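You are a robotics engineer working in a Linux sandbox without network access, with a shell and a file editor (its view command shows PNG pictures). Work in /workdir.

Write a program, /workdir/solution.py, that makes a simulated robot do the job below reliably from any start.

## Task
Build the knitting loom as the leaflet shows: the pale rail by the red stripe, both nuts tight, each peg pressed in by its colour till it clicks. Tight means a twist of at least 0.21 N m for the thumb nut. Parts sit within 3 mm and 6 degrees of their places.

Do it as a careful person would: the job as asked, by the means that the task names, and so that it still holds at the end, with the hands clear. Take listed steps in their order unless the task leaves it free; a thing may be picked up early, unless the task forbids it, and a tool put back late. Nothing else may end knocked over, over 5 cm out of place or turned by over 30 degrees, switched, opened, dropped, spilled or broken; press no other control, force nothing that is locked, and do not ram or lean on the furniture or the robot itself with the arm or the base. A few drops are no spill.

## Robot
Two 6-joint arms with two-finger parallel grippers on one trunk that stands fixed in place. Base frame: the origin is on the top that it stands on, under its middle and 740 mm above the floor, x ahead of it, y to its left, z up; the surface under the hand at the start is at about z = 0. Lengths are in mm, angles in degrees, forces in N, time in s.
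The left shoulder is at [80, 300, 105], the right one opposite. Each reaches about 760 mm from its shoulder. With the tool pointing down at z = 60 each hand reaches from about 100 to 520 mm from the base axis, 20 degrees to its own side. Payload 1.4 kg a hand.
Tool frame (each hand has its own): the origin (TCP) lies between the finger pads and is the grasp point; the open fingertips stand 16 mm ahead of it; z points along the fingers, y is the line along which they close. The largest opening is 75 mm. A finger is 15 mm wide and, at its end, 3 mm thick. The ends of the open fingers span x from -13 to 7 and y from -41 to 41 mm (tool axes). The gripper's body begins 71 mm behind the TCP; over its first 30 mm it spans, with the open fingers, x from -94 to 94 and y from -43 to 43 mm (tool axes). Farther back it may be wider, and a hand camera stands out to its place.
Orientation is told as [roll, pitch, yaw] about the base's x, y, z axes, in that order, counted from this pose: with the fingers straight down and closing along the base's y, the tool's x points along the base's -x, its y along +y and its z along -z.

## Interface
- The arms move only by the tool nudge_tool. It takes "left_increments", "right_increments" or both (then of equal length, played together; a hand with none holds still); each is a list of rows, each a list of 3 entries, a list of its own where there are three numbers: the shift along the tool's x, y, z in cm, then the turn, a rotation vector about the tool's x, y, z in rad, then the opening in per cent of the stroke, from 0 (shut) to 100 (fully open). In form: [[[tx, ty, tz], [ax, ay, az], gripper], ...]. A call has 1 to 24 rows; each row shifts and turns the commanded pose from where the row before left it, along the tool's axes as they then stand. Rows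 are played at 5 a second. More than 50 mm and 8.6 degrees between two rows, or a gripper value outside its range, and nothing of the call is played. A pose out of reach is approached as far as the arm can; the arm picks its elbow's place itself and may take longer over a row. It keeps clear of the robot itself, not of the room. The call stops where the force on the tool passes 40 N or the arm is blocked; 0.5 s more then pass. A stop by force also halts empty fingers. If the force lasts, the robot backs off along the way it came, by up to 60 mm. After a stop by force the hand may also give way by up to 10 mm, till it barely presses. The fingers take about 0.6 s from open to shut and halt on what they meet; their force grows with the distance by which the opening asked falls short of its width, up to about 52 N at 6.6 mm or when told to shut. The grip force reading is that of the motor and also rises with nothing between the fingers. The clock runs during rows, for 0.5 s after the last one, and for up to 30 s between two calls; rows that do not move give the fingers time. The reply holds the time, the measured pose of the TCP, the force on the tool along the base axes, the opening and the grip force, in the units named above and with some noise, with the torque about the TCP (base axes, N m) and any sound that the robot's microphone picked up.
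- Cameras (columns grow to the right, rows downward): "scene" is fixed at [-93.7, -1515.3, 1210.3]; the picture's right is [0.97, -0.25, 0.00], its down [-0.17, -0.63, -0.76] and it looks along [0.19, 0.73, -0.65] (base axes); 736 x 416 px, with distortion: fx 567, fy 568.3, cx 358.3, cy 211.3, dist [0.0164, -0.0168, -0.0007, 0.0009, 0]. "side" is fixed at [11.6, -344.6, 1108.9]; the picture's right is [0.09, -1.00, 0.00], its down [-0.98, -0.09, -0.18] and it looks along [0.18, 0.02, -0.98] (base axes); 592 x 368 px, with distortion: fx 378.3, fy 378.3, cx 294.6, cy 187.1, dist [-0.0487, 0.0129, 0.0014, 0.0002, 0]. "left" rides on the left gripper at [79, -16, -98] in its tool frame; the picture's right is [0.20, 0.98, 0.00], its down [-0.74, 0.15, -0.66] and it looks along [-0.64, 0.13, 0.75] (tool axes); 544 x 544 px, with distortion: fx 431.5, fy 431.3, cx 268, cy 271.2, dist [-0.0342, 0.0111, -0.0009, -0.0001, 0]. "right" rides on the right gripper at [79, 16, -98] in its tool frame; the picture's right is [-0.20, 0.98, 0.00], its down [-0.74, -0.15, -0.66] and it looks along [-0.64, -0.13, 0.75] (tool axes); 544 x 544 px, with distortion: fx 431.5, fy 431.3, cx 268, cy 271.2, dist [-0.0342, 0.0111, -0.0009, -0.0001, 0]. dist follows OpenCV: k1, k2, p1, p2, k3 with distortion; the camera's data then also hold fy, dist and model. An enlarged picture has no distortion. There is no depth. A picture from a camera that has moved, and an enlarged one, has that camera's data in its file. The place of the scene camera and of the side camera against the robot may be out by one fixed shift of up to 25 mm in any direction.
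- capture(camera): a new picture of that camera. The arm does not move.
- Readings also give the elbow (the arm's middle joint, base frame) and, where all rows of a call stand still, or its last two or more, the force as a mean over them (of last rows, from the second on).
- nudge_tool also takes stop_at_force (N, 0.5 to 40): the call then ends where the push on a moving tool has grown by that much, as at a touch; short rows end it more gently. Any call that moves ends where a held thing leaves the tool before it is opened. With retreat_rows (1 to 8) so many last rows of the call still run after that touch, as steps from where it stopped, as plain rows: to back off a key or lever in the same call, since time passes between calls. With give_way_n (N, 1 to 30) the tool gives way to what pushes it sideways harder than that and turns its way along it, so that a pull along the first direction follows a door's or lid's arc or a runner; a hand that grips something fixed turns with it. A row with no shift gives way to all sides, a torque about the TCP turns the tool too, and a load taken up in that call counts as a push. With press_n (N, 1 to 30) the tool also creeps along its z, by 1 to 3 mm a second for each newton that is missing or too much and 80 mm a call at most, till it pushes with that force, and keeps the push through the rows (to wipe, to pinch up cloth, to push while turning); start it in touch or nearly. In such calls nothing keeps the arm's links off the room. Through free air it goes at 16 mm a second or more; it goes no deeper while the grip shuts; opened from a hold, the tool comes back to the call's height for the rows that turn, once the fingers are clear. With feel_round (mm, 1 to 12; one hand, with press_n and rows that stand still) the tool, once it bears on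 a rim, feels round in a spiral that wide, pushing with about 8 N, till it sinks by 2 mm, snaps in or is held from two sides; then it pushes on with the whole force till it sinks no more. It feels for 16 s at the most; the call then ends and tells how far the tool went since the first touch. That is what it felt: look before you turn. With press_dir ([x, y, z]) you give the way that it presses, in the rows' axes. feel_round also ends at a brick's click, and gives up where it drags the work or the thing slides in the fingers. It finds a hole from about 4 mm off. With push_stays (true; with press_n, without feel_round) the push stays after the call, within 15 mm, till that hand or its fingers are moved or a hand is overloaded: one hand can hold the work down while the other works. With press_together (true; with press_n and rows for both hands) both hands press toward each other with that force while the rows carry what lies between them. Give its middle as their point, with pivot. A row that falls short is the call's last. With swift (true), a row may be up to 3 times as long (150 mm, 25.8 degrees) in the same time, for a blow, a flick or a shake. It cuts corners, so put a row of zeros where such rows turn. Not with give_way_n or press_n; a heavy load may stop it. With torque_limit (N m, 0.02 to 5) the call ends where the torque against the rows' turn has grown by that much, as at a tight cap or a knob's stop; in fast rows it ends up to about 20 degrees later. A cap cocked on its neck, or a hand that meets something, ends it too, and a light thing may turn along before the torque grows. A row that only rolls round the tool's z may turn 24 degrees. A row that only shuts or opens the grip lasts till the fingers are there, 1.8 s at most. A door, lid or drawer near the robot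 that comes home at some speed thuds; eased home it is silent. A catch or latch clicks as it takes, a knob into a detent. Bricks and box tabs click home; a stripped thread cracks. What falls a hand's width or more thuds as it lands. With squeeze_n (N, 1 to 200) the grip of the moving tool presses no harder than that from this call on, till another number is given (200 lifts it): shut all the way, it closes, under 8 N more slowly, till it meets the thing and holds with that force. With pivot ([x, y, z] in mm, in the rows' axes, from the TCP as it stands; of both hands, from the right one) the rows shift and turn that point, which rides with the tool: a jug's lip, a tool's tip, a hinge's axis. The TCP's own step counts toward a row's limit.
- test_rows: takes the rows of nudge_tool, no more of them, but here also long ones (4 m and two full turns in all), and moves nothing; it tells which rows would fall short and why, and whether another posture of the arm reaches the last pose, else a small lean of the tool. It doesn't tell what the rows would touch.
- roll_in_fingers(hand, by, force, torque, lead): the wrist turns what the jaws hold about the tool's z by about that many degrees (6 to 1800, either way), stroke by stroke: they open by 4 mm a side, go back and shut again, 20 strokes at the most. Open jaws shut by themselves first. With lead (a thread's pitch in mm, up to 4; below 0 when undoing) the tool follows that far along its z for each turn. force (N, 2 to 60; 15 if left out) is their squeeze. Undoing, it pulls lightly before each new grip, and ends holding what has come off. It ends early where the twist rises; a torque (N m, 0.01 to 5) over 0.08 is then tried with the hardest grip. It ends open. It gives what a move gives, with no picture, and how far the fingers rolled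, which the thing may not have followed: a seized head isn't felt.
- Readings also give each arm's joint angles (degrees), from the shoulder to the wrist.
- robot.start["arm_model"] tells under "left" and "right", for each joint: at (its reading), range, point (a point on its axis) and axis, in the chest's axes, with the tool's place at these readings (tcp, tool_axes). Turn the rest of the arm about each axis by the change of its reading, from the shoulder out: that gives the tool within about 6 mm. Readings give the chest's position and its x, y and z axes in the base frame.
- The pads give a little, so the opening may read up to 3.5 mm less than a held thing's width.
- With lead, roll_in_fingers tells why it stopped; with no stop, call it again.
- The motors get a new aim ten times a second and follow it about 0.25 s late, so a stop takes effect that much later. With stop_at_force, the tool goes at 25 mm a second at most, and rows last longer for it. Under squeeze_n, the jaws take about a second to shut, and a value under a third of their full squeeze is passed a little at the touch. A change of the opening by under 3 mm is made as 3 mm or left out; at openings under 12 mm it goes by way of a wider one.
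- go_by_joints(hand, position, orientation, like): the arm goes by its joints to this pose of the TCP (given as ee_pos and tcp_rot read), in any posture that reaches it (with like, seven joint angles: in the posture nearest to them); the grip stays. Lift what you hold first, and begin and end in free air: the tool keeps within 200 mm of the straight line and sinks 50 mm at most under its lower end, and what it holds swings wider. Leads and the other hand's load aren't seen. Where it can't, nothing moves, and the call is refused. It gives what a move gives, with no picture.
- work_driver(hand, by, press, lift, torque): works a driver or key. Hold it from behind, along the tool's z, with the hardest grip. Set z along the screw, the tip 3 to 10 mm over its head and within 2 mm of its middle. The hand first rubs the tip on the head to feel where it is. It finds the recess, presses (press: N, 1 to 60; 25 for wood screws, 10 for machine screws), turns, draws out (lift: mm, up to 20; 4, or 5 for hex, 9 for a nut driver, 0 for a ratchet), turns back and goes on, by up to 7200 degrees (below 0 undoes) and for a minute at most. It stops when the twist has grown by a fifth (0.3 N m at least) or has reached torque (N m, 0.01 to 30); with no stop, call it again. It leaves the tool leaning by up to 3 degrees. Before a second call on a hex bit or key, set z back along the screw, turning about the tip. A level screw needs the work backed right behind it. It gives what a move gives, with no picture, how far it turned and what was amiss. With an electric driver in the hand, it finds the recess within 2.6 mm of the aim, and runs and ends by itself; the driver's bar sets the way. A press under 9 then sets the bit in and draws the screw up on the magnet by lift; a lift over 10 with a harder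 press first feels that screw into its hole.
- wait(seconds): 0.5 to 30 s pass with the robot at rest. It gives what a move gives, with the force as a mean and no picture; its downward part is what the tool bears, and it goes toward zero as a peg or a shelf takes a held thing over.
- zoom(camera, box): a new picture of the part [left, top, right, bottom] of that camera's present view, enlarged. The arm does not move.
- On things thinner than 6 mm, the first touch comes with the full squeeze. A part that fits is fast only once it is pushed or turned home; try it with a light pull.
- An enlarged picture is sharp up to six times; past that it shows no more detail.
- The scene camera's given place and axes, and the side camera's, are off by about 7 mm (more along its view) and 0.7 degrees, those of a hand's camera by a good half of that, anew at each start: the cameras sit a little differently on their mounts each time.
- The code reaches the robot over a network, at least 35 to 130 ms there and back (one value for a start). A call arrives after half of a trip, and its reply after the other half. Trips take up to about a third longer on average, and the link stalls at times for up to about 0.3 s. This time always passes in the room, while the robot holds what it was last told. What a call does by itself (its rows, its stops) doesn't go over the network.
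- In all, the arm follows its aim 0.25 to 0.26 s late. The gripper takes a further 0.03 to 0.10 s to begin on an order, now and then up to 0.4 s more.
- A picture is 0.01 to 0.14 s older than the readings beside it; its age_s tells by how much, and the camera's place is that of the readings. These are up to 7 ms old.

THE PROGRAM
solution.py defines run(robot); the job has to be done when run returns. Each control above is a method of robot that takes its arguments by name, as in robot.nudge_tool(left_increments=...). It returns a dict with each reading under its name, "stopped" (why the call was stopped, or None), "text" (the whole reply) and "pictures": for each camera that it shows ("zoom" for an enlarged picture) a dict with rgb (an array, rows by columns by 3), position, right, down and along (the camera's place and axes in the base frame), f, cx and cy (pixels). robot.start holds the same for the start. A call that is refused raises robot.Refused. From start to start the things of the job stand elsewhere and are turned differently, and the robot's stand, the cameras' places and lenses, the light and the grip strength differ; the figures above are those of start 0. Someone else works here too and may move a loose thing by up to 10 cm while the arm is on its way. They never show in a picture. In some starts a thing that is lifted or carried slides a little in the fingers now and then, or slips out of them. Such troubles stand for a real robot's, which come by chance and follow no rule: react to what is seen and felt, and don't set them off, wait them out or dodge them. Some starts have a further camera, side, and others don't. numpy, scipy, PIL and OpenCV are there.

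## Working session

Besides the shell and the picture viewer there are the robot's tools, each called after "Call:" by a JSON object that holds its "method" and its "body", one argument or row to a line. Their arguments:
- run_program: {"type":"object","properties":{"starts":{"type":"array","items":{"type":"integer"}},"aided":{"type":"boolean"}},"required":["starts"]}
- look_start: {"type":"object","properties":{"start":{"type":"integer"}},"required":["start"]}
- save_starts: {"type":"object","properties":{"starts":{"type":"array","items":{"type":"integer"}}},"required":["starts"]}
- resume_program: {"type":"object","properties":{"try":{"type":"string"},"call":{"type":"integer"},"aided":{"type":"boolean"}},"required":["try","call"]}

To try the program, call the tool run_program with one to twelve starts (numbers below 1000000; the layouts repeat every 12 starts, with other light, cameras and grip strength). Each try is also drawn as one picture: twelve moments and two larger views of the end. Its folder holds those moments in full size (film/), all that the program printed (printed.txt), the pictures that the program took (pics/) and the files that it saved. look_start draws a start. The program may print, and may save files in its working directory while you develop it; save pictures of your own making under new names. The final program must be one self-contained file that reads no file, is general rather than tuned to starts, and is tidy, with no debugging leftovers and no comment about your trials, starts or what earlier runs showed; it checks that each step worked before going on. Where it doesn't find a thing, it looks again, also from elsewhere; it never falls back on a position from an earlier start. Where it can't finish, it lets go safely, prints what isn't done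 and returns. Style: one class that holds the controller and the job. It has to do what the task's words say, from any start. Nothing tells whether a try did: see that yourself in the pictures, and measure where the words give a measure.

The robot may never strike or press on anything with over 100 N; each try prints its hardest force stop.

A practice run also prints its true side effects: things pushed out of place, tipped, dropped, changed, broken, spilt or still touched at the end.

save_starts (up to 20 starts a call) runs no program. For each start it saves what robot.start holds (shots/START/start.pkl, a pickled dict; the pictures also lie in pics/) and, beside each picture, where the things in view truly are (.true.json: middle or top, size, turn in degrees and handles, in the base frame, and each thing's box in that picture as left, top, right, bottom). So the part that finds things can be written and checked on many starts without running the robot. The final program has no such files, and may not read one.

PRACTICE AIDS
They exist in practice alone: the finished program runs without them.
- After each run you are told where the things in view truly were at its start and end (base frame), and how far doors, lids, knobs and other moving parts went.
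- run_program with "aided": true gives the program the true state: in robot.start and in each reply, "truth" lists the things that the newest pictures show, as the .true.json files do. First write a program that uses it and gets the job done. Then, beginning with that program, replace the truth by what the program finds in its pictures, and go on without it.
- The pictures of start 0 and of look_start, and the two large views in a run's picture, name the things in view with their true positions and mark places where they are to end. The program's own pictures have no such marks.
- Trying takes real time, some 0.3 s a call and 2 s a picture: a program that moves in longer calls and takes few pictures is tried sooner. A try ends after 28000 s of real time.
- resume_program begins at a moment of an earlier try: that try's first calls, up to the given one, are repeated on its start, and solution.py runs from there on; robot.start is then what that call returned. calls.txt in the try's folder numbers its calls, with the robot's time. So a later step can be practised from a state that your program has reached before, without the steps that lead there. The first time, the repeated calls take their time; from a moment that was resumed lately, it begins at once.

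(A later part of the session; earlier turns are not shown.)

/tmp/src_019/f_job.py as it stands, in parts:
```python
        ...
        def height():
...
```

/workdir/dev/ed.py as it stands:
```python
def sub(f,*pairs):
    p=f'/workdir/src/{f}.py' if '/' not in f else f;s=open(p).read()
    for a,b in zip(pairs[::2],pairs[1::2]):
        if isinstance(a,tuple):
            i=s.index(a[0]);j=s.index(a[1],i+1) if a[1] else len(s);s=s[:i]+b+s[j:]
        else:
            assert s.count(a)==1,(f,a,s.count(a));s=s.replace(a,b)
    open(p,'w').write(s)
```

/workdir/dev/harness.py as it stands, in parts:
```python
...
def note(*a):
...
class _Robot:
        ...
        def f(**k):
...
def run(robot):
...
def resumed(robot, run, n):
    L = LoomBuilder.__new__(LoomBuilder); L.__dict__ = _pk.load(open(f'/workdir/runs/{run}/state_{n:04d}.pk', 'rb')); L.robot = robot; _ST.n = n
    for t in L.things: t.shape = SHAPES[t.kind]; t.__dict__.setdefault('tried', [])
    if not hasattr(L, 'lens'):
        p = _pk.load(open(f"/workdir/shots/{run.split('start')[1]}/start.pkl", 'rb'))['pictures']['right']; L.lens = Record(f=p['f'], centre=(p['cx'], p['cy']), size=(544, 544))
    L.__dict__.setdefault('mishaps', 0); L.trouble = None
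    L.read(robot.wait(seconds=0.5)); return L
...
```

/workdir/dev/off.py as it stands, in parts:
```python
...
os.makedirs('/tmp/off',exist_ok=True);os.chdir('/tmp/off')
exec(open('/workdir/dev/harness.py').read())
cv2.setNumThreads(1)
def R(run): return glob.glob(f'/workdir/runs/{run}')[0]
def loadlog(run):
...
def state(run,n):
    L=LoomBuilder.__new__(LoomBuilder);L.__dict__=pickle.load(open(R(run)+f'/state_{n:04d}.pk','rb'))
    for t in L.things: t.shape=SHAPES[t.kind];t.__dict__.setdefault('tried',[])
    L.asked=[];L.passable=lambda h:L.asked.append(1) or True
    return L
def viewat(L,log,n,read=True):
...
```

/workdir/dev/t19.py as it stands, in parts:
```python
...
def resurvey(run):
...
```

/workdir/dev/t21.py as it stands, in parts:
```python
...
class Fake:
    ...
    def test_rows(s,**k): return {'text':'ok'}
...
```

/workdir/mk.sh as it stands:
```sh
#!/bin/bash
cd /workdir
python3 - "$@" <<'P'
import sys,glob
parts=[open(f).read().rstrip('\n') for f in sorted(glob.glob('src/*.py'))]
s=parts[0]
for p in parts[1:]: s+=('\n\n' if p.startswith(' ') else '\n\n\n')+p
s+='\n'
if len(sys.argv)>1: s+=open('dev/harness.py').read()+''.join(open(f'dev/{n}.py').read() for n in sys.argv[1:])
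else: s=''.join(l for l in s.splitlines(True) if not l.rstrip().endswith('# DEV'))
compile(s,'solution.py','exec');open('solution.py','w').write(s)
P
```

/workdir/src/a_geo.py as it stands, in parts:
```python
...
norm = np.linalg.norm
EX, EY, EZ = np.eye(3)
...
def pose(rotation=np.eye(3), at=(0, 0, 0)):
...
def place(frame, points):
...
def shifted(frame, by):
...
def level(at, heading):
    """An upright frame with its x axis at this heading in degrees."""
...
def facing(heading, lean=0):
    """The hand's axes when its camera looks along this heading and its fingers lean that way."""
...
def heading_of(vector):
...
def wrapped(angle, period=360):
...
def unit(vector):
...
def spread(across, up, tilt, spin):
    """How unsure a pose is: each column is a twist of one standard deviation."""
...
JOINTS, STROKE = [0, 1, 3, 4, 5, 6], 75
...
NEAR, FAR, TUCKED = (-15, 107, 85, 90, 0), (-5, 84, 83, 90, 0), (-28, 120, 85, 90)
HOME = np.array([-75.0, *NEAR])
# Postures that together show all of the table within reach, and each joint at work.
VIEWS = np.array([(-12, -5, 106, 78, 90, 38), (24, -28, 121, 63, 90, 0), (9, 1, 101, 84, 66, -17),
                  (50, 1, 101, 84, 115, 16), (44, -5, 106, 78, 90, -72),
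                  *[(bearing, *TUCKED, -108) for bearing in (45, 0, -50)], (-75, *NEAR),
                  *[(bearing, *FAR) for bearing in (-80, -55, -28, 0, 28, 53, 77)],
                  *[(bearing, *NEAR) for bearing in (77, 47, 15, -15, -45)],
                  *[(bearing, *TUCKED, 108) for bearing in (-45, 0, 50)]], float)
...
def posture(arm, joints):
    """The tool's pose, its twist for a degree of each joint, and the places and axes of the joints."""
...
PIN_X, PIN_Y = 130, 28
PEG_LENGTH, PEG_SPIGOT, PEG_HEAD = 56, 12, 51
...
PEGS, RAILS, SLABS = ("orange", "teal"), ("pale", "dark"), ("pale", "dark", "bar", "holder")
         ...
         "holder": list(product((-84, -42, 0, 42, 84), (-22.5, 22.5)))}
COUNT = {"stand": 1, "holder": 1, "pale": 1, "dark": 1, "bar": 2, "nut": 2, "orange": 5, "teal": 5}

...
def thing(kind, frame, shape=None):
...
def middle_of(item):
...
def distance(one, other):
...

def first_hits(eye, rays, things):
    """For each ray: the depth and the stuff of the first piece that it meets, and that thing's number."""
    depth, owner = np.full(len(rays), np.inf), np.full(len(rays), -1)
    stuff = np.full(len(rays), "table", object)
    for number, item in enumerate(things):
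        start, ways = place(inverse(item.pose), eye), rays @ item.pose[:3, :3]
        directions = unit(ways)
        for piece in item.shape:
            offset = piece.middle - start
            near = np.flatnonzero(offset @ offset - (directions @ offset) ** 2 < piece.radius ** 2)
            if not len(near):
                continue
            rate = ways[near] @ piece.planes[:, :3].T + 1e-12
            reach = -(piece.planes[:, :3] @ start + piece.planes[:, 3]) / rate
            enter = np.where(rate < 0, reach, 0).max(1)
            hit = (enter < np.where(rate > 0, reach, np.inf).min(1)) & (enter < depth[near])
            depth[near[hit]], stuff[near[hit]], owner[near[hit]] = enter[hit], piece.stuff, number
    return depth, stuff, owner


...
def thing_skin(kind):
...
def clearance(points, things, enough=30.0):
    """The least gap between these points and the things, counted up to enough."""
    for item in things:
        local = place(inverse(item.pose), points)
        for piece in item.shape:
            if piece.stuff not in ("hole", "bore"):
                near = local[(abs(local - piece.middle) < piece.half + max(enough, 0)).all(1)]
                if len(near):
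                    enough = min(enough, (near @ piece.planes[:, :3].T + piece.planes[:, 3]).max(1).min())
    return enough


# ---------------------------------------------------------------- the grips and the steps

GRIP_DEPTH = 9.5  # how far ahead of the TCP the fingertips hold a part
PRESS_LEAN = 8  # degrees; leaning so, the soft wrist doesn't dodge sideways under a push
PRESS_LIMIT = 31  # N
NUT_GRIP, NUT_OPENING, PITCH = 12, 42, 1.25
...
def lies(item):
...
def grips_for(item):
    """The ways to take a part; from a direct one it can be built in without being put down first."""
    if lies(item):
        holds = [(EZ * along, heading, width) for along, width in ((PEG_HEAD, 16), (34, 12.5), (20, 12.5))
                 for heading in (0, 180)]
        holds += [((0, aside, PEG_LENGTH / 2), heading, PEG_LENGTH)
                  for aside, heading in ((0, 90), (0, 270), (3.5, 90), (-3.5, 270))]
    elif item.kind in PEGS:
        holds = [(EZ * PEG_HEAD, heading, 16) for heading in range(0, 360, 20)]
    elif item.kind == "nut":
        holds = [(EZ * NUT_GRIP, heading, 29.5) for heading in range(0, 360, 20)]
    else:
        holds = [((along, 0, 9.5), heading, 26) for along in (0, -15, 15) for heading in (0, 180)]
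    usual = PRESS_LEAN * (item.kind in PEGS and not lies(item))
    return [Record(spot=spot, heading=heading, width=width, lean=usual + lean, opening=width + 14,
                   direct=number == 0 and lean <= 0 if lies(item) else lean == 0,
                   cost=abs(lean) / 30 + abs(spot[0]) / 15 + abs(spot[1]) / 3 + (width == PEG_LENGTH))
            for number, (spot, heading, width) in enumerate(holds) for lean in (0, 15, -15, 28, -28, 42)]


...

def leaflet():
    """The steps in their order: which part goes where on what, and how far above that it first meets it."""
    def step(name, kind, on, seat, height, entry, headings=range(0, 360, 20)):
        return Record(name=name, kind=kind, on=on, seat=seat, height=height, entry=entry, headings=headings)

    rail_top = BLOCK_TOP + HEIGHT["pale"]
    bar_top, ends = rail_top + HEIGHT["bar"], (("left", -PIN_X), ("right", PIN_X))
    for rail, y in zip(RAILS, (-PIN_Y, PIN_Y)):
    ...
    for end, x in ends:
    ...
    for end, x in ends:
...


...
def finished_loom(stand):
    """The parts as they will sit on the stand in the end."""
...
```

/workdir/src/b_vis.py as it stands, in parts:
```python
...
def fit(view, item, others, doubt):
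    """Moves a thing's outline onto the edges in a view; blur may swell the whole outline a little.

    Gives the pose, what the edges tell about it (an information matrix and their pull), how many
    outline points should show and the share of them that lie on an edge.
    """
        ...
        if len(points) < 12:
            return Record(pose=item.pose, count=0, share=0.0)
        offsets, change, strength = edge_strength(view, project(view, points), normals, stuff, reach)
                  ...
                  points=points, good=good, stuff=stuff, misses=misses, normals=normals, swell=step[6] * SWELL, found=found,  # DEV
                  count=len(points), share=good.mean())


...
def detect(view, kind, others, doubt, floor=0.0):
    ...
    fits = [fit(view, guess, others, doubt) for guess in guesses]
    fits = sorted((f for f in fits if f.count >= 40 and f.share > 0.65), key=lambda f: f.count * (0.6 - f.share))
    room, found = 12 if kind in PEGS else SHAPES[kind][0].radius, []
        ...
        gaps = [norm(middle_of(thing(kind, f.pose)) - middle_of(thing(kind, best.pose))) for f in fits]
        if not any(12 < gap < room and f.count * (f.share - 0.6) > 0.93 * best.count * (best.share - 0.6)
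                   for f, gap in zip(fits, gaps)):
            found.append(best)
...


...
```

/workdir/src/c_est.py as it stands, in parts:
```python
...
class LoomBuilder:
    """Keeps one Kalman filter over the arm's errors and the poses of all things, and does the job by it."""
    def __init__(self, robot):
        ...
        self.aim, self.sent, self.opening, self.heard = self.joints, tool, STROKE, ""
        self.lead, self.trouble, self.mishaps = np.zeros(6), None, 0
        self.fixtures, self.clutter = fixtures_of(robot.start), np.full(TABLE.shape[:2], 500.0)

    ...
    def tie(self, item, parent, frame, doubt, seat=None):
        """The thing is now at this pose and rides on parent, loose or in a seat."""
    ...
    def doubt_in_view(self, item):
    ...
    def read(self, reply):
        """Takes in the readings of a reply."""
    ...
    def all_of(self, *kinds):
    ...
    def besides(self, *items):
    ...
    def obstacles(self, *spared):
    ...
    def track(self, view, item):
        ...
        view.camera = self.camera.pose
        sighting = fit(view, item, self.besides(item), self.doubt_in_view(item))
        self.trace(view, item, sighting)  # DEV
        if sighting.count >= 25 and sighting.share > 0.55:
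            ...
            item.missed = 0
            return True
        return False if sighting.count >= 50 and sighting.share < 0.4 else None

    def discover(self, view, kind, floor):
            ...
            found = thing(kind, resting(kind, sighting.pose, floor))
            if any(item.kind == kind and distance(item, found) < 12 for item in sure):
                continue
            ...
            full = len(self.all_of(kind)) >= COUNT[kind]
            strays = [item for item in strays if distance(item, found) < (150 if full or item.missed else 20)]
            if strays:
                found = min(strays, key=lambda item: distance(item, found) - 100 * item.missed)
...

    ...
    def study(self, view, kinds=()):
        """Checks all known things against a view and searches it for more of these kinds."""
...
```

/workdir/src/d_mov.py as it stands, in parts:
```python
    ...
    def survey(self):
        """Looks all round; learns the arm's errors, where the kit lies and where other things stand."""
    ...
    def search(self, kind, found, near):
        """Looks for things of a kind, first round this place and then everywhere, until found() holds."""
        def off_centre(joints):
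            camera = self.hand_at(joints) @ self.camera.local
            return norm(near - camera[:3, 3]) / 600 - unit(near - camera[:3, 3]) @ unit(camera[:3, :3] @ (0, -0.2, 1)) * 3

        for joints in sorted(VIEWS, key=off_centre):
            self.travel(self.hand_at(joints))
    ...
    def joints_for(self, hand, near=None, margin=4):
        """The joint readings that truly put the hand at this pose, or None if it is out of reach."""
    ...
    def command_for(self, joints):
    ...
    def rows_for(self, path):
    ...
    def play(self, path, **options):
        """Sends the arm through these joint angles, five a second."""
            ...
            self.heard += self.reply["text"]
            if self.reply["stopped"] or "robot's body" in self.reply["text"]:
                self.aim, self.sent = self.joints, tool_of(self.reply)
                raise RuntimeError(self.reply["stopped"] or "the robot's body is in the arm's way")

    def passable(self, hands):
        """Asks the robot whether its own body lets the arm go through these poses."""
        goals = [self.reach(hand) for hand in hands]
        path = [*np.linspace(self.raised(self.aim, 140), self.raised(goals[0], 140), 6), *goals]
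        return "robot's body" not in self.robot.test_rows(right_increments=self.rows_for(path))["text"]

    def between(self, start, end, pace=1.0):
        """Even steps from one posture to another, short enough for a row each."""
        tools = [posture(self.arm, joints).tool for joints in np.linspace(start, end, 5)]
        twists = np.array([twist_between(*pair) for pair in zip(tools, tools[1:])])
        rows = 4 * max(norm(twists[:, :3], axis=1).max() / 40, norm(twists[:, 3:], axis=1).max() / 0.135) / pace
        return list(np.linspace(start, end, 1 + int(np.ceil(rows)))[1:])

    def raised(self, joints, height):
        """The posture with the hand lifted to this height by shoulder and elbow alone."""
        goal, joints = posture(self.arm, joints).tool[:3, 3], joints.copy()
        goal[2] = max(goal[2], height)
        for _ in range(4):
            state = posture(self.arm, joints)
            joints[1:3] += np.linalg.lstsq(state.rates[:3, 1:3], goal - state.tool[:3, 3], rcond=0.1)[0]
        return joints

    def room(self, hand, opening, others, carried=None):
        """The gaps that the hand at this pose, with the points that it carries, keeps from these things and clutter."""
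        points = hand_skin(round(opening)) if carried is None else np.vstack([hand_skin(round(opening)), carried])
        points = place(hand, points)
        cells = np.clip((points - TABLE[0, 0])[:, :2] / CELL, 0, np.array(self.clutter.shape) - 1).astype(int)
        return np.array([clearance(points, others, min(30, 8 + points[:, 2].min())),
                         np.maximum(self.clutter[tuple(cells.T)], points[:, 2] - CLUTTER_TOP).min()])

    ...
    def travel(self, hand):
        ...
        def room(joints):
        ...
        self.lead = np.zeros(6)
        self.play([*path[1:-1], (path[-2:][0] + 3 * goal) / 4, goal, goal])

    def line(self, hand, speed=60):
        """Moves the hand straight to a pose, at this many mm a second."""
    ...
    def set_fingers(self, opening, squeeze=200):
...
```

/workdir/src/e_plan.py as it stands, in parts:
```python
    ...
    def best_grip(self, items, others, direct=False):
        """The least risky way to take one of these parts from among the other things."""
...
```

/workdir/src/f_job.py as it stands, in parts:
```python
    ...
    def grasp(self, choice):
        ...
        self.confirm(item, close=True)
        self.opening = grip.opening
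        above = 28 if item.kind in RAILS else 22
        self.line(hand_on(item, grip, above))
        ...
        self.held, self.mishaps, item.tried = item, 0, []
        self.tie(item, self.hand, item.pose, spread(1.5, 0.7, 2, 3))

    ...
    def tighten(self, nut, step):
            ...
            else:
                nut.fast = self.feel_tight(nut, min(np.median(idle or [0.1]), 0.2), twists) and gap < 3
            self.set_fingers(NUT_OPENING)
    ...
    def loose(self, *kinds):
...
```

View /workdir/v/a.png

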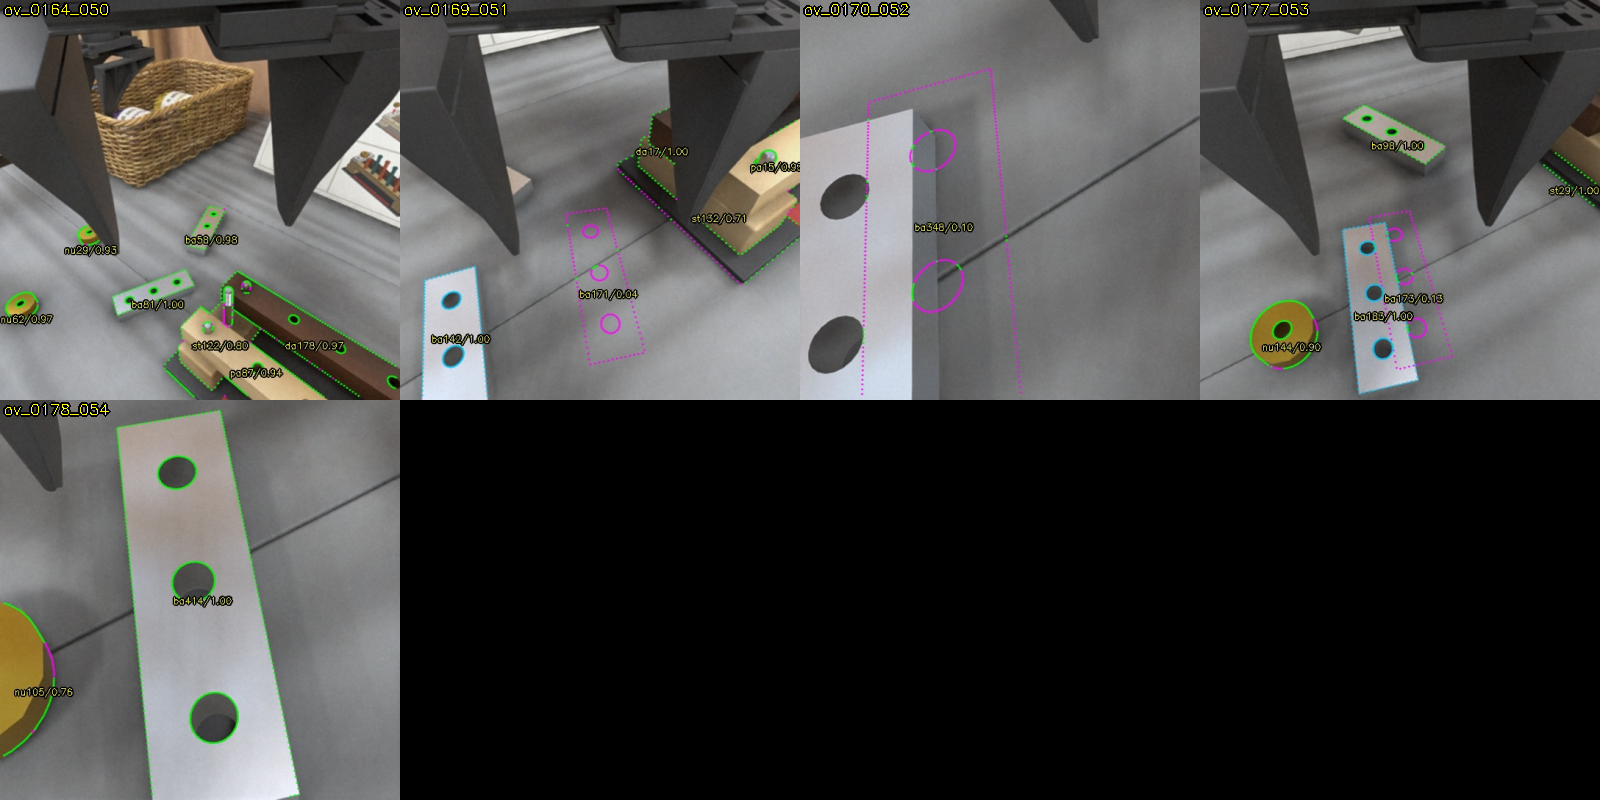

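```bash
cd /workdir && cp -r src /tmp/src_025 && cat > /tmp/p2.py <<'E'
import sys; sys.path.insert(0,'/workdir/dev')
from ed import sub
sub('a_geo',
'''def first_hits(''','''def twins_of(item):
    """The poses that are easily mistaken for a thing's own: a hole further along, or a lying peg end for end."""
    if item.kind in SLABS:
        return [item.pose @ pose(at=way * HOLE_PITCH[item.kind] * EX) for way in (-1, 1)]
    if lies(item):
        return [level(middle_of(item), 180) @ shifted(item.pose, -middle_of(item))]
    return []


def first_hits(''',
'''COUNT = {''','''HOLE_PITCH = {"pale": 40, "dark": 40, "bar": PIN_Y, "holder": 42}
COUNT = {''',
'''    return enough


''','''    return enough


def overlap(one, other):
    return distance(one, other) < 9 or clearance(place(one.pose, thing_skin(one.kind)), [other], 0) < -4.5


''',
('''    usual = PRESS_LEAN''','''def leaflet('''),'''    usual, grips = PRESS_LEAN * (item.kind in PEGS and not lies(item)), []
    for number, (spot, heading, width) in enumerate(holds):
        skews = (0, 18, -18) if lies(item) and width < PEG_LENGTH else (0,)
        for lean, skew in product((0, 15, -15, 28, -28, 42, -42), skews):
            cost = abs(lean) / 30 + abs(skew) / 6 + abs(spot[0]) / 15 + abs(spot[1]) / 3 + (width == PEG_LENGTH)
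            grips.append(Record(spot=spot, heading=heading, skew=skew, lean=usual + lean, width=width, cost=cost,
                                direct=number == 0 and lean <= 0 if lies(item) else lean == 0, opening=STROKE))
    return grips


def hand_on(item, grip, back=0):
    """The hand's pose for a grip, drawn back along its fingers."""
    heading = heading_of(item.pose[:3, 2]) if lies(item) else heading_of(item.pose[:3, 0]) * (item.kind in SLABS)
    axes = facing(heading + grip.heading + grip.skew, grip.lean)
    return pose(axes, place(item.pose, grip.spot) + EZ * abs(grip.lean) / 25 - axes[:, 2] * (GRIP_DEPTH + back))


def alike(one, other):
    """Whether two grips would probably fail for the same reason."""
    return (abs(one.lean - other.lean) < 20 and abs(wrapped(one.heading - other.heading)) < 50
            and norm(np.subtract(one.spot, other.spot)) < 5)


''',
'''    """The ways to take a part; from a direct one it can be built in without being put down first."""''',
'''    """The ways to take a part.

    From a direct one it can be built in without being put down first. A skew one turns it as the fingers shut.
    """''')
sub('b_vis',
'''    outline points should show and the share of them that lie on an edge.''','''    outline points should show, the share of them that lie on an edge, and the support that this makes.''',
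'''count=0, share=0.0)''','''count=0, share=0.0, support=0.0)''',
'''count=len(points), share=good.mean())''','''count=len(points), share=good.mean(), support=good.sum() - 0.6 * len(points))''',
'''    fits = sorted((f for f in fits if f.count >= 40 and f.share > 0.65), key=lambda f: f.count * (0.6 - f.share))''',
'''    fits = [f for f in fits if (f.count >= 40 and f.share > 0.65) or (kind in PEGS and f.count >= 28 and f.share > 0.85)]
    fits.sort(key=lambda f: -f.support)''',
'''and f.count * (f.share - 0.6) > 0.93 * best.count * (best.share - 0.6)
                   for f, gap''','''and f.support > 0.93 * best.support for f, gap''')
sub('c_est',
'''        sighting = fit(view, item, self.besides(item), self.doubt_in_view(item))
''','''        others, doubt = self.besides(item), self.doubt_in_view(item)
        sighting = fit(view, item, others, doubt)
        if sighting.count >= 40 and 0.3 < sighting.share < 0.88 and not item.fast:
            for twin in twins_of(item):
                rival = fit(view, thing(item.kind, twin), others, doubt + spread(2, 0, 0, 1))
                if rival.share > sighting.share + 0.12 and rival.support > max(sighting.support, 0) + 10:
                    note('TWIN', item.kind, sighting.count, sighting.share, rival.count, rival.share)  # DEV
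                    self.tie(item, self.hand if item is self.held else self.table, twin, spread(3, 0.1, 0.05, 2))
                    sighting = rival
''',
'''distance(item, found) < 12 for item in sure)''','''overlap(found, item) for item in sure)''',
'''            strays = [item for item in strays if distance(item, found) < (150 if full or item.missed else 20)]''',
'''            strays = [item for item in strays
                      if overlap(found, item) or distance(item, found) < (150 if full or item.missed else 20)]''',
'''self.lead, self.trouble, self.mishaps = np.zeros(6), None, 0''','''self.lead, self.trouble, self.mishaps, self.searches = np.zeros(6), None, 0, 0''')
sub('d_mov',
'''        for joints in sorted(VIEWS, key=off_centre):''','''        fanned = VIEWS * (1 - 0.12 * (self.searches % 4), 1, 1, 1, 1, 1)
        for joints in sorted(fanned, key=off_centre):''',
'''                return True
        return False''','''                return True
        self.searches += 1
        return False''',
'''        """Looks for things of a kind, first round this place and then everywhere, until found() holds."""''',
'''        """Looks for things of a kind, first round this place and then everywhere, until found() holds.

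        After a search in vain, the next one looks from other places.
        """''',
'''or "robot's body" in self.reply["text"]:''','''or "out of reach" in self.reply["text"]:''',
'''"the robot's body is in the arm's way")''','''"the arm fell short of a pose")''',
('''    def passable(''','''    def between('''),'''    def passable(self, hands):
        """Asks the robot whether its own body lets the arm go through these poses, and a little nearer to its foot."""
        inward = 8 * unit((self.arm.points[0] - hands[-1][:3, 3]) * (1, 1, 0))
        goals = [self.joints_for(hand, margin=0) for hand in hands + [shifted(hand, inward) for hand in hands[::-1]]]
        if any(goal is None for goal in goals):
            return False
        way_round = np.linspace(np.r_[np.clip(self.aim[0], -70, 70), AFIELD], np.r_[np.clip(goals[0][0], -70, 70), AFIELD], 4)
        rows = self.rows_for([*way_round, self.raised(goals[0], 130), *goals])
        return "robot's body" not in self.robot.test_rows(right_increments=rows)["text"]

''',
('''    def raised(''','''    def room('''),'''    def raised(self, joints, height):
        """The posture with the hand lifted to this height. It may tip outward, but not near the arm's foot."""
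        def carried_point(state):
            return state.points[3] if joints[2] > 105 else state.tool[:3, 3]

        lifted, state = joints.copy(), posture(self.arm, joints)
        goal = carried_point(state) + EZ * max(height - state.tool[2, 3], 0)
        for _ in range(6):
            rates = np.radians(np.cross(state.axes[1:3], carried_point(state) - state.points[1:3]).T)
            lifted[1:3] += np.clip(np.linalg.lstsq(rates, goal - carried_point(state), rcond=0.1)[0], -15, 15)
            state = posture(self.arm, lifted)
        if joints[2] > 105:
            lifted[3] = min(joints[1:4].sum() - lifted[1:3].sum(), max(joints[3], 84))
        return lifted

''',
'''        self.play([*path[1:-1], (path[-2:][0] + 3 * goal) / 4, goal, goal])
''','''        self.play([*path[1:-1], (path[-2:][0] + 3 * goal) / 4, goal, goal])
        self.sent = self.command_for((goal + self.joints) / 2)
''')
sub('a_geo','''HOME = np.array([-75.0, *NEAR])''','''HOME, AFIELD = np.array([-75.0, *NEAR]), (5, 95, 80, 90, 0)''')
sub('f_job',
'''        self.opening = grip.opening
''','''        self.set_fingers(grip.opening)
''',
'''        self.tie(item, self.hand, item.pose, spread(1.5, 0.7, 2, 3))''','''        spot = place(item.pose, grip.spot)
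        self.tie(item, self.hand, level(spot, grip.skew) @ shifted(item.pose, -spot), spread(1.5, 0.7, 2, 3))''',
'twists) and gap < 3','twists) and abs(gap) < 3')
sub('/workdir/dev/harness.py',"L.__dict__.setdefault('mishaps', 0)","L.__dict__.setdefault('mishaps', 0); L.__dict__.setdefault('searches', 0)")
E
python3 /tmp/p2.py; cat dev/t19.py; cat > dev/t22.py <<'E'
# true pose against its twins, on the hover pictures
exec(open('/workdir/dev/off.py').read())
import re,collections
out=collections.defaultdict(list)
for s in sys.argv[1:]:
    log=loadlog(s);N=open(R(s)+'/notes.txt').read();S=sorted(int(f[-7:-3]) for f in glob.glob(R(s)+'/state_*'))
    for m in re.finditer(r'\[(\d+) t\d+\] pick (\w+) \[(.*?)\]',N):
        n=int(m[1]);L=state(s,max(x for x in S if x<=n));t=min(L.all_of(m[2]),key=lambda t:norm(middle_of(t)-np.array(m[3].split(),float)))
        if not twins_of(t): continue
        k=next(i for i in range(n+1,n+6) if log[i-1][0]=='capture');w=viewat(L,log,k);L.study(w);w.camera=L.camera.pose
        a=fit(w,t,L.besides(t),L.doubt_in_view(t));b=max((fit(w,thing(t.kind,p),L.besides(t),spread(2,.3,.1,1)) for p in twins_of(t)),key=lambda f:f.share)
        out[t.kind].append(f'{a.share:.2f}/{b.share:.2f}')
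for k,v in out.items(): print(k,*v)
E
python3 dev/t22.py 025_start{132,135,139,141,142}
```

```text
exec(open('/workdir/dev/off.py').read())
KN={'knitting':'stand','pale':'pale','dark':'dark','clamp':'bar','orange':'orange','teal':'teal','thumb':'nut'}
def resurvey(run):
    log=loadlog(run);S=state(run,0);L=S;L.robot=None;it=iter(range(2,49,2))
    def travel(h): L.n=next(it);L.read(log[L.n-2][2])
    L.travel=travel;L.picture=lambda: viewat(L,log,L.n,False);L.survey();del L.travel,L.picture;L.aim=L.joints
    T={}
    for n,k,r in log[:48]:
        for t in r.get('truth') or []:
            k=KN.get(t['name'].split()[0])
            if k and not any(a==k and norm(np.subtract(b,t['centre']))<5 for a,b in T): T[k,tuple(t['centre'])]=t
    return L,T
if sys.argv[0].endswith('t19.py'):
  for run in sys.argv[1:]:
    L,T=resurvey(run);F=np.r_[L.arm.points[0,:2],0];st=[np.array(c) for k,c in T if k=='stand'][0];a=heading_of(st-F)-heading_of(L.all_of('stand')[0].pose[:3,3]-F);E=[];out=[]
    for k,c in T:
        d=[(F+turn_about(EZ,a)@(middle_of(t)-F)-c)[:2] for t in L.all_of(k)]+[np.array([99,99])];d=min(d,key=norm);E.append(norm(d))
        if norm(d)>7: out.append((k,c[:2],d.round().tolist()))
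    print(run,len(L.things),len(T),round(a,1),round(np.median(E),1),out);pickle.dump(L.__dict__,open(f'/tmp/off/S{run[-3:]}.pk','wb'))
pale 1.00/0.91 1.00/0.91 1.00/0.91 1.00/0.91 1.00/0.91
dark 0.88/0.82 0.98/0.89 0.94/0.84 0.72/0.60 1.00/0.91
bar 1.00/0.65 1.00/0.73 1.00/0.74 0.96/0.69 0.91/0.62 1.00/0.90 1.00/0.70 1.00/0.61 1.00/0.72 1.00/0.89 1.00/0.85 1.00/0.76 1.00/0.64 1.00/0.78
teal 0.97/0.54 0.99/0.55 0.92/0.22 0.99/0.55 0.96/0.56 0.96/0.50 0.99/0.54 0.99/0.21 0.97/0.56 0.93/0.55 0.96/0.51 0.89/0.53 0.95/0.52 0.96/0.56 0.93/0.32 0.97/0.54 0.94/0.54 0.98/0.57 0.95/0.38 0.98/0.56 1.00/0.51 0.98/0.54 0.78/0.52 0.96/0.41 0.96/0.57 0.89/0.48 0.99/0.56
orange 0.99/0.56 0.99/0.53 0.99/0.58 0.99/0.56 0.99/0.55 1.00/0.57 0.99/0.55 0.97/0.52 0.98/0.55 0.97/0.53 0.98/0.56 0.98/0.40 0.99/0.57 1.00/0.56 0.97/0.57 0.93/0.61 0.96/0.59 0.95/0.56 1.00/0.56 0.99/0.54 1.00/0.56 0.99/0.56 0.98/0.51 1.00/0.55
```

```bash
cd /workdir && python3 - <<'E'
import sys; sys.path.insert(0,'/workdir/dev')
from ed import sub
sub('c_est','''        if sighting.count >= 40 and 0.3 < sighting.share < 0.88 and not item.fast:''','''        margin = 0.12 if item.kind == "bar" else 0.05
        if sighting.count >= 40 and 0.3 < sighting.share < 1 - margin and not item.fast:''',
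'sighting.share + 0.12 and','sighting.share + margin and')
sub('/workdir/dev/t19.py',("    L,T=resurvey(run);F=",''),'''    tw=[];note=lambda *a:a[0]=='TWIN' and tw.append((a[1],round(float(a[3]),2),round(float(a[5]),2)))
    L,T=resurvey(run);D=[np.array(c) for k,c in T if k=='stand'][0]-L.all_of('stand')[0].pose[:3,3];out=[]
    for k,c in T:
        d=min([(middle_of(t)+D-c)[:2] for t in L.all_of(k)]+[np.array([99,99])],key=norm)
        if norm(d)>10: out.append((k,c[:2],d.round().tolist()))
    print(run[-3:],len(L.things),out,tw,flush=True);pickle.dump(L.__dict__,open(f'/tmp/off/S{run[-3:]}.pk','wb'))
''')
sub('/workdir/dev/off.py',"L.asked=[];L.passable=lambda h:L.asked.append(1) or True","L.searches=0;L.passable=bool")
E
(python3 dev/t19.py 025_start13{2,3,4,5,6,7} > /tmp/o1 2>&1 & python3 dev/t19.py 025_start1{38,39,40,41,42,43} > /tmp/o2 2>&1; wait); cat /tmp/o1 /tmp/o2 | cut -c1-300
cat > dev/x9.py <<'E'
def main(robot):
    L = LoomBuilder(robot); L.survey(); F = L.arm.points[0] * (1, 1, 0)
    G = list(finished_loom(L.all_of('stand')[0]))
    for t in L.loose('bar', 'nut', *PEGS):
        a, b = L.best_grip([t], L.obstacles()), L.best_grip([t], L.obstacles() + G)
        d = lambda c: f'{c.risk:.1f} z{c.grip.spot[2]:.0f} h{c.grip.heading}{c.grip.skew:+} l{c.grip.lean} {L.joints_for(hand_on(t, c.grip)).astype(int)}' if c.grip else 'none'
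        if b.risk > 7 or norm(middle_of(t) - F) < 150: print(t.kind, middle_of(t)[:2].round(), d(a), '|', d(b))
E
./mk.sh x9
```

```text
132 18 [] []
133 18 [] []
134 18 [] []
135 18 [] []
136 18 [] []
137 17 [('bar', (476.0, -2.0), [99, 99])] []
138 18 [] []
139 18 [] []
140 18 [] []
141 18 [] []
142 18 [] []
143 18 [] []
```

Call:
{"method": "run_program", "body": {
  "starts": [136,140,143],
  "aided": true
}}

```text
start 136: the program ran to its end; ended at 92 s after 117 calls; force stops 0; side effects: none; picture: runs/026_start136/film.png
truly, at the start (base frame, mm): knitting loom stand middle [280.0, -235.0, 41.0], turned -91.0 degrees; pale rail middle [390.0, -250.0, 11.0], turned -90.0 degrees; dark rail middle [446.0, -237.0, 11.0], turned -93.0 degrees; clamp bar middle [283.0, 21.0, 7.0], turned -72.0 degrees; clamp bar middle [111.0, -102.0, 7.0], turned 21.0 degrees; orange loom peg middle [131.0, -389.0, 7.0], turned 178.0 degrees; teal loom peg middle [420.0, -463.0, 7.0], turned -57.0 degrees; orange loom peg middle [149.0, -479.0, 7.0], turned 164.0 degrees; teal loom peg middle [282.0, -577.0, 34.0], turned 89.0 degrees; orange loom peg middle [130.0, -711.0, 7.0], turned 164.0 degrees; teal loom peg middle [238.0, -534.0, 34.0], turned 89.0 degrees; orange loom peg middle [337.0, -437.0, 7.0], turned -89.0 degrees; teal loom peg middle [339.0, -696.0, 7.0], turned -159.0 degrees; orange loom peg middle [283.0, -535.0, 34.0], turned 89.0 degrees; teal loom peg middle [155.0, -609.0, 7.0], turned 83.0 degrees; thumb nut middle [149.0, 85.0, 8.0], turned -37.0 degrees
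truly, at the end (base frame, mm): knitting loom stand middle [280.0, -235.0, 41.0], turned -91.0 degrees; pale rail middle [390.0, -250.0, 11.0], turned -90.0 degrees; dark rail middle [446.0, -237.0, 11.0], turned -93.0 degrees; clamp bar middle [283.0, 21.0, 7.0], turned -72.0 degrees; clamp bar middle [111.0, -102.0, 7.0], turned 21.0 degrees; orange loom peg middle [131.0, -389.0, 7.0], turned 178.0 degrees; teal loom peg middle [420.0, -463.0, 7.0], turned -57.0 degrees; orange loom peg middle [149.0, -479.0, 7.0], turned 164.0 degrees; teal loom peg middle [282.0, -577.0, 34.0], turned 89.0 degrees; orange loom peg middle [130.0, -711.0, 7.0], turned 164.0 degrees; teal loom peg middle [238.0, -534.0, 34.0], turned 89.0 degrees; orange loom peg middle [337.0, -437.0, 7.0], turned -89.0 degrees; teal loom peg middle [339.0, -696.0, 7.0], turned -159.0 degrees; orange loom peg middle [283.0, -535.0, 34.0], turned 89.0 degrees; teal loom peg middle [155.0, -609.0, 7.0], turned 83.0 degrees; thumb nut middle [149.0, 85.0, 8.0], turned -37.0 degrees
orange [ 142. -387.] 4.2 z51 h0+18 l0 [-27 -17 145  56  92 -39] | 7.2 z51 h0+18 l0 [-27 -17 145  56  92 -39]

start 140: the program ran to its end; ended at 93 s after 111 calls; force stops 0; side effects: none; picture: runs/026_start140/film.png
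truly, at the start (base frame, mm): knitting loom stand middle [280.0, -200.0, 41.0], turned -90.0 degrees; pale rail middle [411.0, -224.0, 11.0], turned -93.0 degrees; dark rail middle [479.0, -90.0, 11.0], turned 94.0 degrees; clamp bar middle [390.0, 52.0, 7.0], turned -69.0 degrees; clamp bar middle [266.0, 15.0, 7.0], turned -123.0 degrees; orange loom peg middle [156.0, -274.0, 7.0], turned -158.0 degrees; teal loom peg middle [473.0, -434.0, 7.0], turned -103.0 degrees; orange loom peg middle [243.0, -458.0, 34.0], turned 90.0 degrees; teal loom peg middle [405.0, -533.0, 7.0], turned 13.0 degrees; orange loom peg middle [164.0, -502.0, 7.0], turned -151.0 degrees; teal loom peg middle [243.0, -500.0, 34.0], turned 90.0 degrees; orange loom peg middle [430.0, -410.0, 7.0], turned 81.0 degrees; teal loom peg middle [176.0, -675.0, 7.0], turned -115.0 degrees; orange loom peg middle [288.0, -500.0, 34.0], turned 90.0 degrees; teal loom peg middle [243.0, -542.0, 34.0], turned 90.0 degrees; thumb nut middle [163.0, 126.0, 8.0], turned 163.0 degrees
truly, at the end (base frame, mm): knitting loom stand middle [280.0, -200.0, 41.0], turned -90.0 degrees; pale rail middle [411.0, -224.0, 11.0], turned -93.0 degrees; dark rail middle [479.0, -90.0, 11.0], turned 94.0 degrees; clamp bar middle [390.0, 52.0, 7.0], turned -69.0 degrees; clamp bar middle [266.0, 15.0, 7.0], turned -123.0 degrees; orange loom peg middle [156.0, -274.0, 7.0], turned -158.0 degrees; teal loom peg middle [473.0, -434.0, 7.0], turned -103.0 degrees; orange loom peg middle [243.0, -458.0, 34.0], turned 90.0 degrees; teal loom peg middle [405.0, -533.0, 7.0], turned 13.0 degrees; orange loom peg middle [164.0, -502.0, 7.0], turned -151.0 degrees; teal loom peg middle [243.0, -500.0, 34.0], turned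 90.0 degrees; orange loom peg middle [430.0, -410.0, 7.0], turned 81.0 degrees; teal loom peg middle [176.0, -675.0, 7.0], turned -115.0 degrees; orange loom peg middle [288.0, -500.0, 34.0], turned 90.0 degrees; teal loom peg middle [243.0, -542.0, 34.0], turned 90.0 degrees; thumb nut middle [163.0, 126.0, 8.0], turned 163.0 degrees
orange [ 137. -274.] 11.9 z51 h0-18 l-28 [ 10   8 132  62  86   4] | none

start 143: the program ran to its end; ended at 88 s after 146 calls; force stops 0; side effects: none; picture: runs/026_start143/film.png
truly, at the start (base frame, mm): knitting loom stand middle [280.0, -150.0, 41.0], turned -90.0 degrees; pale rail middle [408.0, -187.0, 11.0], turned -88.0 degrees; dark rail middle [473.0, -135.0, 11.0], turned 93.0 degrees; clamp bar middle [169.0, 82.0, 7.0], turned -165.0 degrees; clamp bar middle [346.0, 85.0, 7.0], turned 86.0 degrees; orange loom peg middle [132.0, -185.0, 7.0], turned 85.0 degrees; teal loom peg middle [411.0, -403.0, 7.0], turned 83.0 degrees; orange loom peg middle [158.0, -372.0, 7.0], turned -4.0 degrees; teal loom peg middle [288.0, -492.0, 34.0], turned 90.0 degrees; orange loom peg middle [262.0, -596.0, 7.0], turned -85.0 degrees; teal loom peg middle [87.0, -422.0, 7.0], turned 162.0 degrees; orange loom peg middle [344.0, -336.0, 7.0], turned 138.0 degrees; teal loom peg middle [422.0, -508.0, 7.0], turned -89.0 degrees; orange loom peg middle [288.0, -450.0, 34.0], turned 90.0 degrees; teal loom peg middle [96.0, -499.0, 7.0], turned -90.0 degrees; thumb nut middle [64.0, 140.0, 8.0], turned -83.0 degrees
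truly, at the end (base frame, mm): knitting loom stand middle [280.0, -150.0, 41.0], turned -90.0 degrees; pale rail middle [408.0, -187.0, 11.0], turned -88.0 degrees; dark rail middle [473.0, -135.0, 11.0], turned 93.0 degrees; clamp bar middle [169.0, 82.0, 7.0], turned -165.0 degrees; clamp bar middle [346.0, 85.0, 7.0], turned 86.0 degrees; orange loom peg middle [132.0, -185.0, 7.0], turned 85.0 degrees; teal loom peg middle [411.0, -403.0, 7.0], turned 83.0 degrees; orange loom peg middle [158.0, -372.0, 7.0], turned -4.0 degrees; teal loom peg middle [288.0, -492.0, 34.0], turned 90.0 degrees; orange loom peg middle [262.0, -596.0, 7.0], turned -85.0 degrees; teal loom peg middle [87.0, -422.0, 7.0], turned 162.0 degrees; orange loom peg middle [344.0, -336.0, 7.0], turned 138.0 degrees; teal loom peg middle [422.0, -508.0, 7.0], turned -89.0 degrees; orange loom peg middle [288.0, -450.0, 34.0], turned 90.0 degrees; teal loom peg middle [96.0, -499.0, 7.0], turned -90.0 degrees; thumb nut middle [64.0, 140.0, 8.0], turned -83.0 degrees
orange [ 152. -370.] 5.0 z51 h0+18 l-28 [-69   8 132  64  80  18] | 5.0 z51 h0+18 l-28 [-69   8 132  64  80  18]
orange [ 126. -183.] 6.0 z34 h180+0 l-28 [ 71  12 128  66  95 -14] | 6.0 z34 h180+0 l-28 [ 71  12 128  66  95 -14]
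teal [  81. -419.] 1.2 z51 h0+0 l0 [-58 -20 145  53  91 -42] | 1.2 z51 h0+0 l0 [-58 -20 145  53  91 -42]
```

```bash
cd /workdir && cat mk.sh && ls && wc -l src/* && ./mk.sh full && wc -l solution.py
```

```text
#!/bin/bash
cd /workdir
python3 - "$@" <<'P'
import sys,glob
parts=[open(f).read().rstrip('\n') for f in sorted(glob.glob('src/*.py'))]
s=parts[0]
for p in parts[1:]: s+=('\n\n' if p.startswith(' ') else '\n\n\n')+p
s+='\n'
if len(sys.argv)>1: s+=open('dev/harness.py').read()+''.join(open(f'dev/{n}.py').read() for n in sys.argv[1:])
else: s=''.join(l for l in s.splitlines(True) if not l.rstrip().endswith('# DEV'))
compile(s,'solution.py','exec');open('solution.py','w').write(s)
P
dev
mk.sh
mont.py
nt.sh
ov.sh
pics
res.sh
runs
shots
solution.py
src
start0
tb.sh
truth.py
v
  452 src/a_geo.py
  327 src/b_vis.py
  221 src/c_est.py
  195 src/d_mov.py
  120 src/e_plan.py
  373 src/f_job.py
 1688 total
1754 solution.py
```

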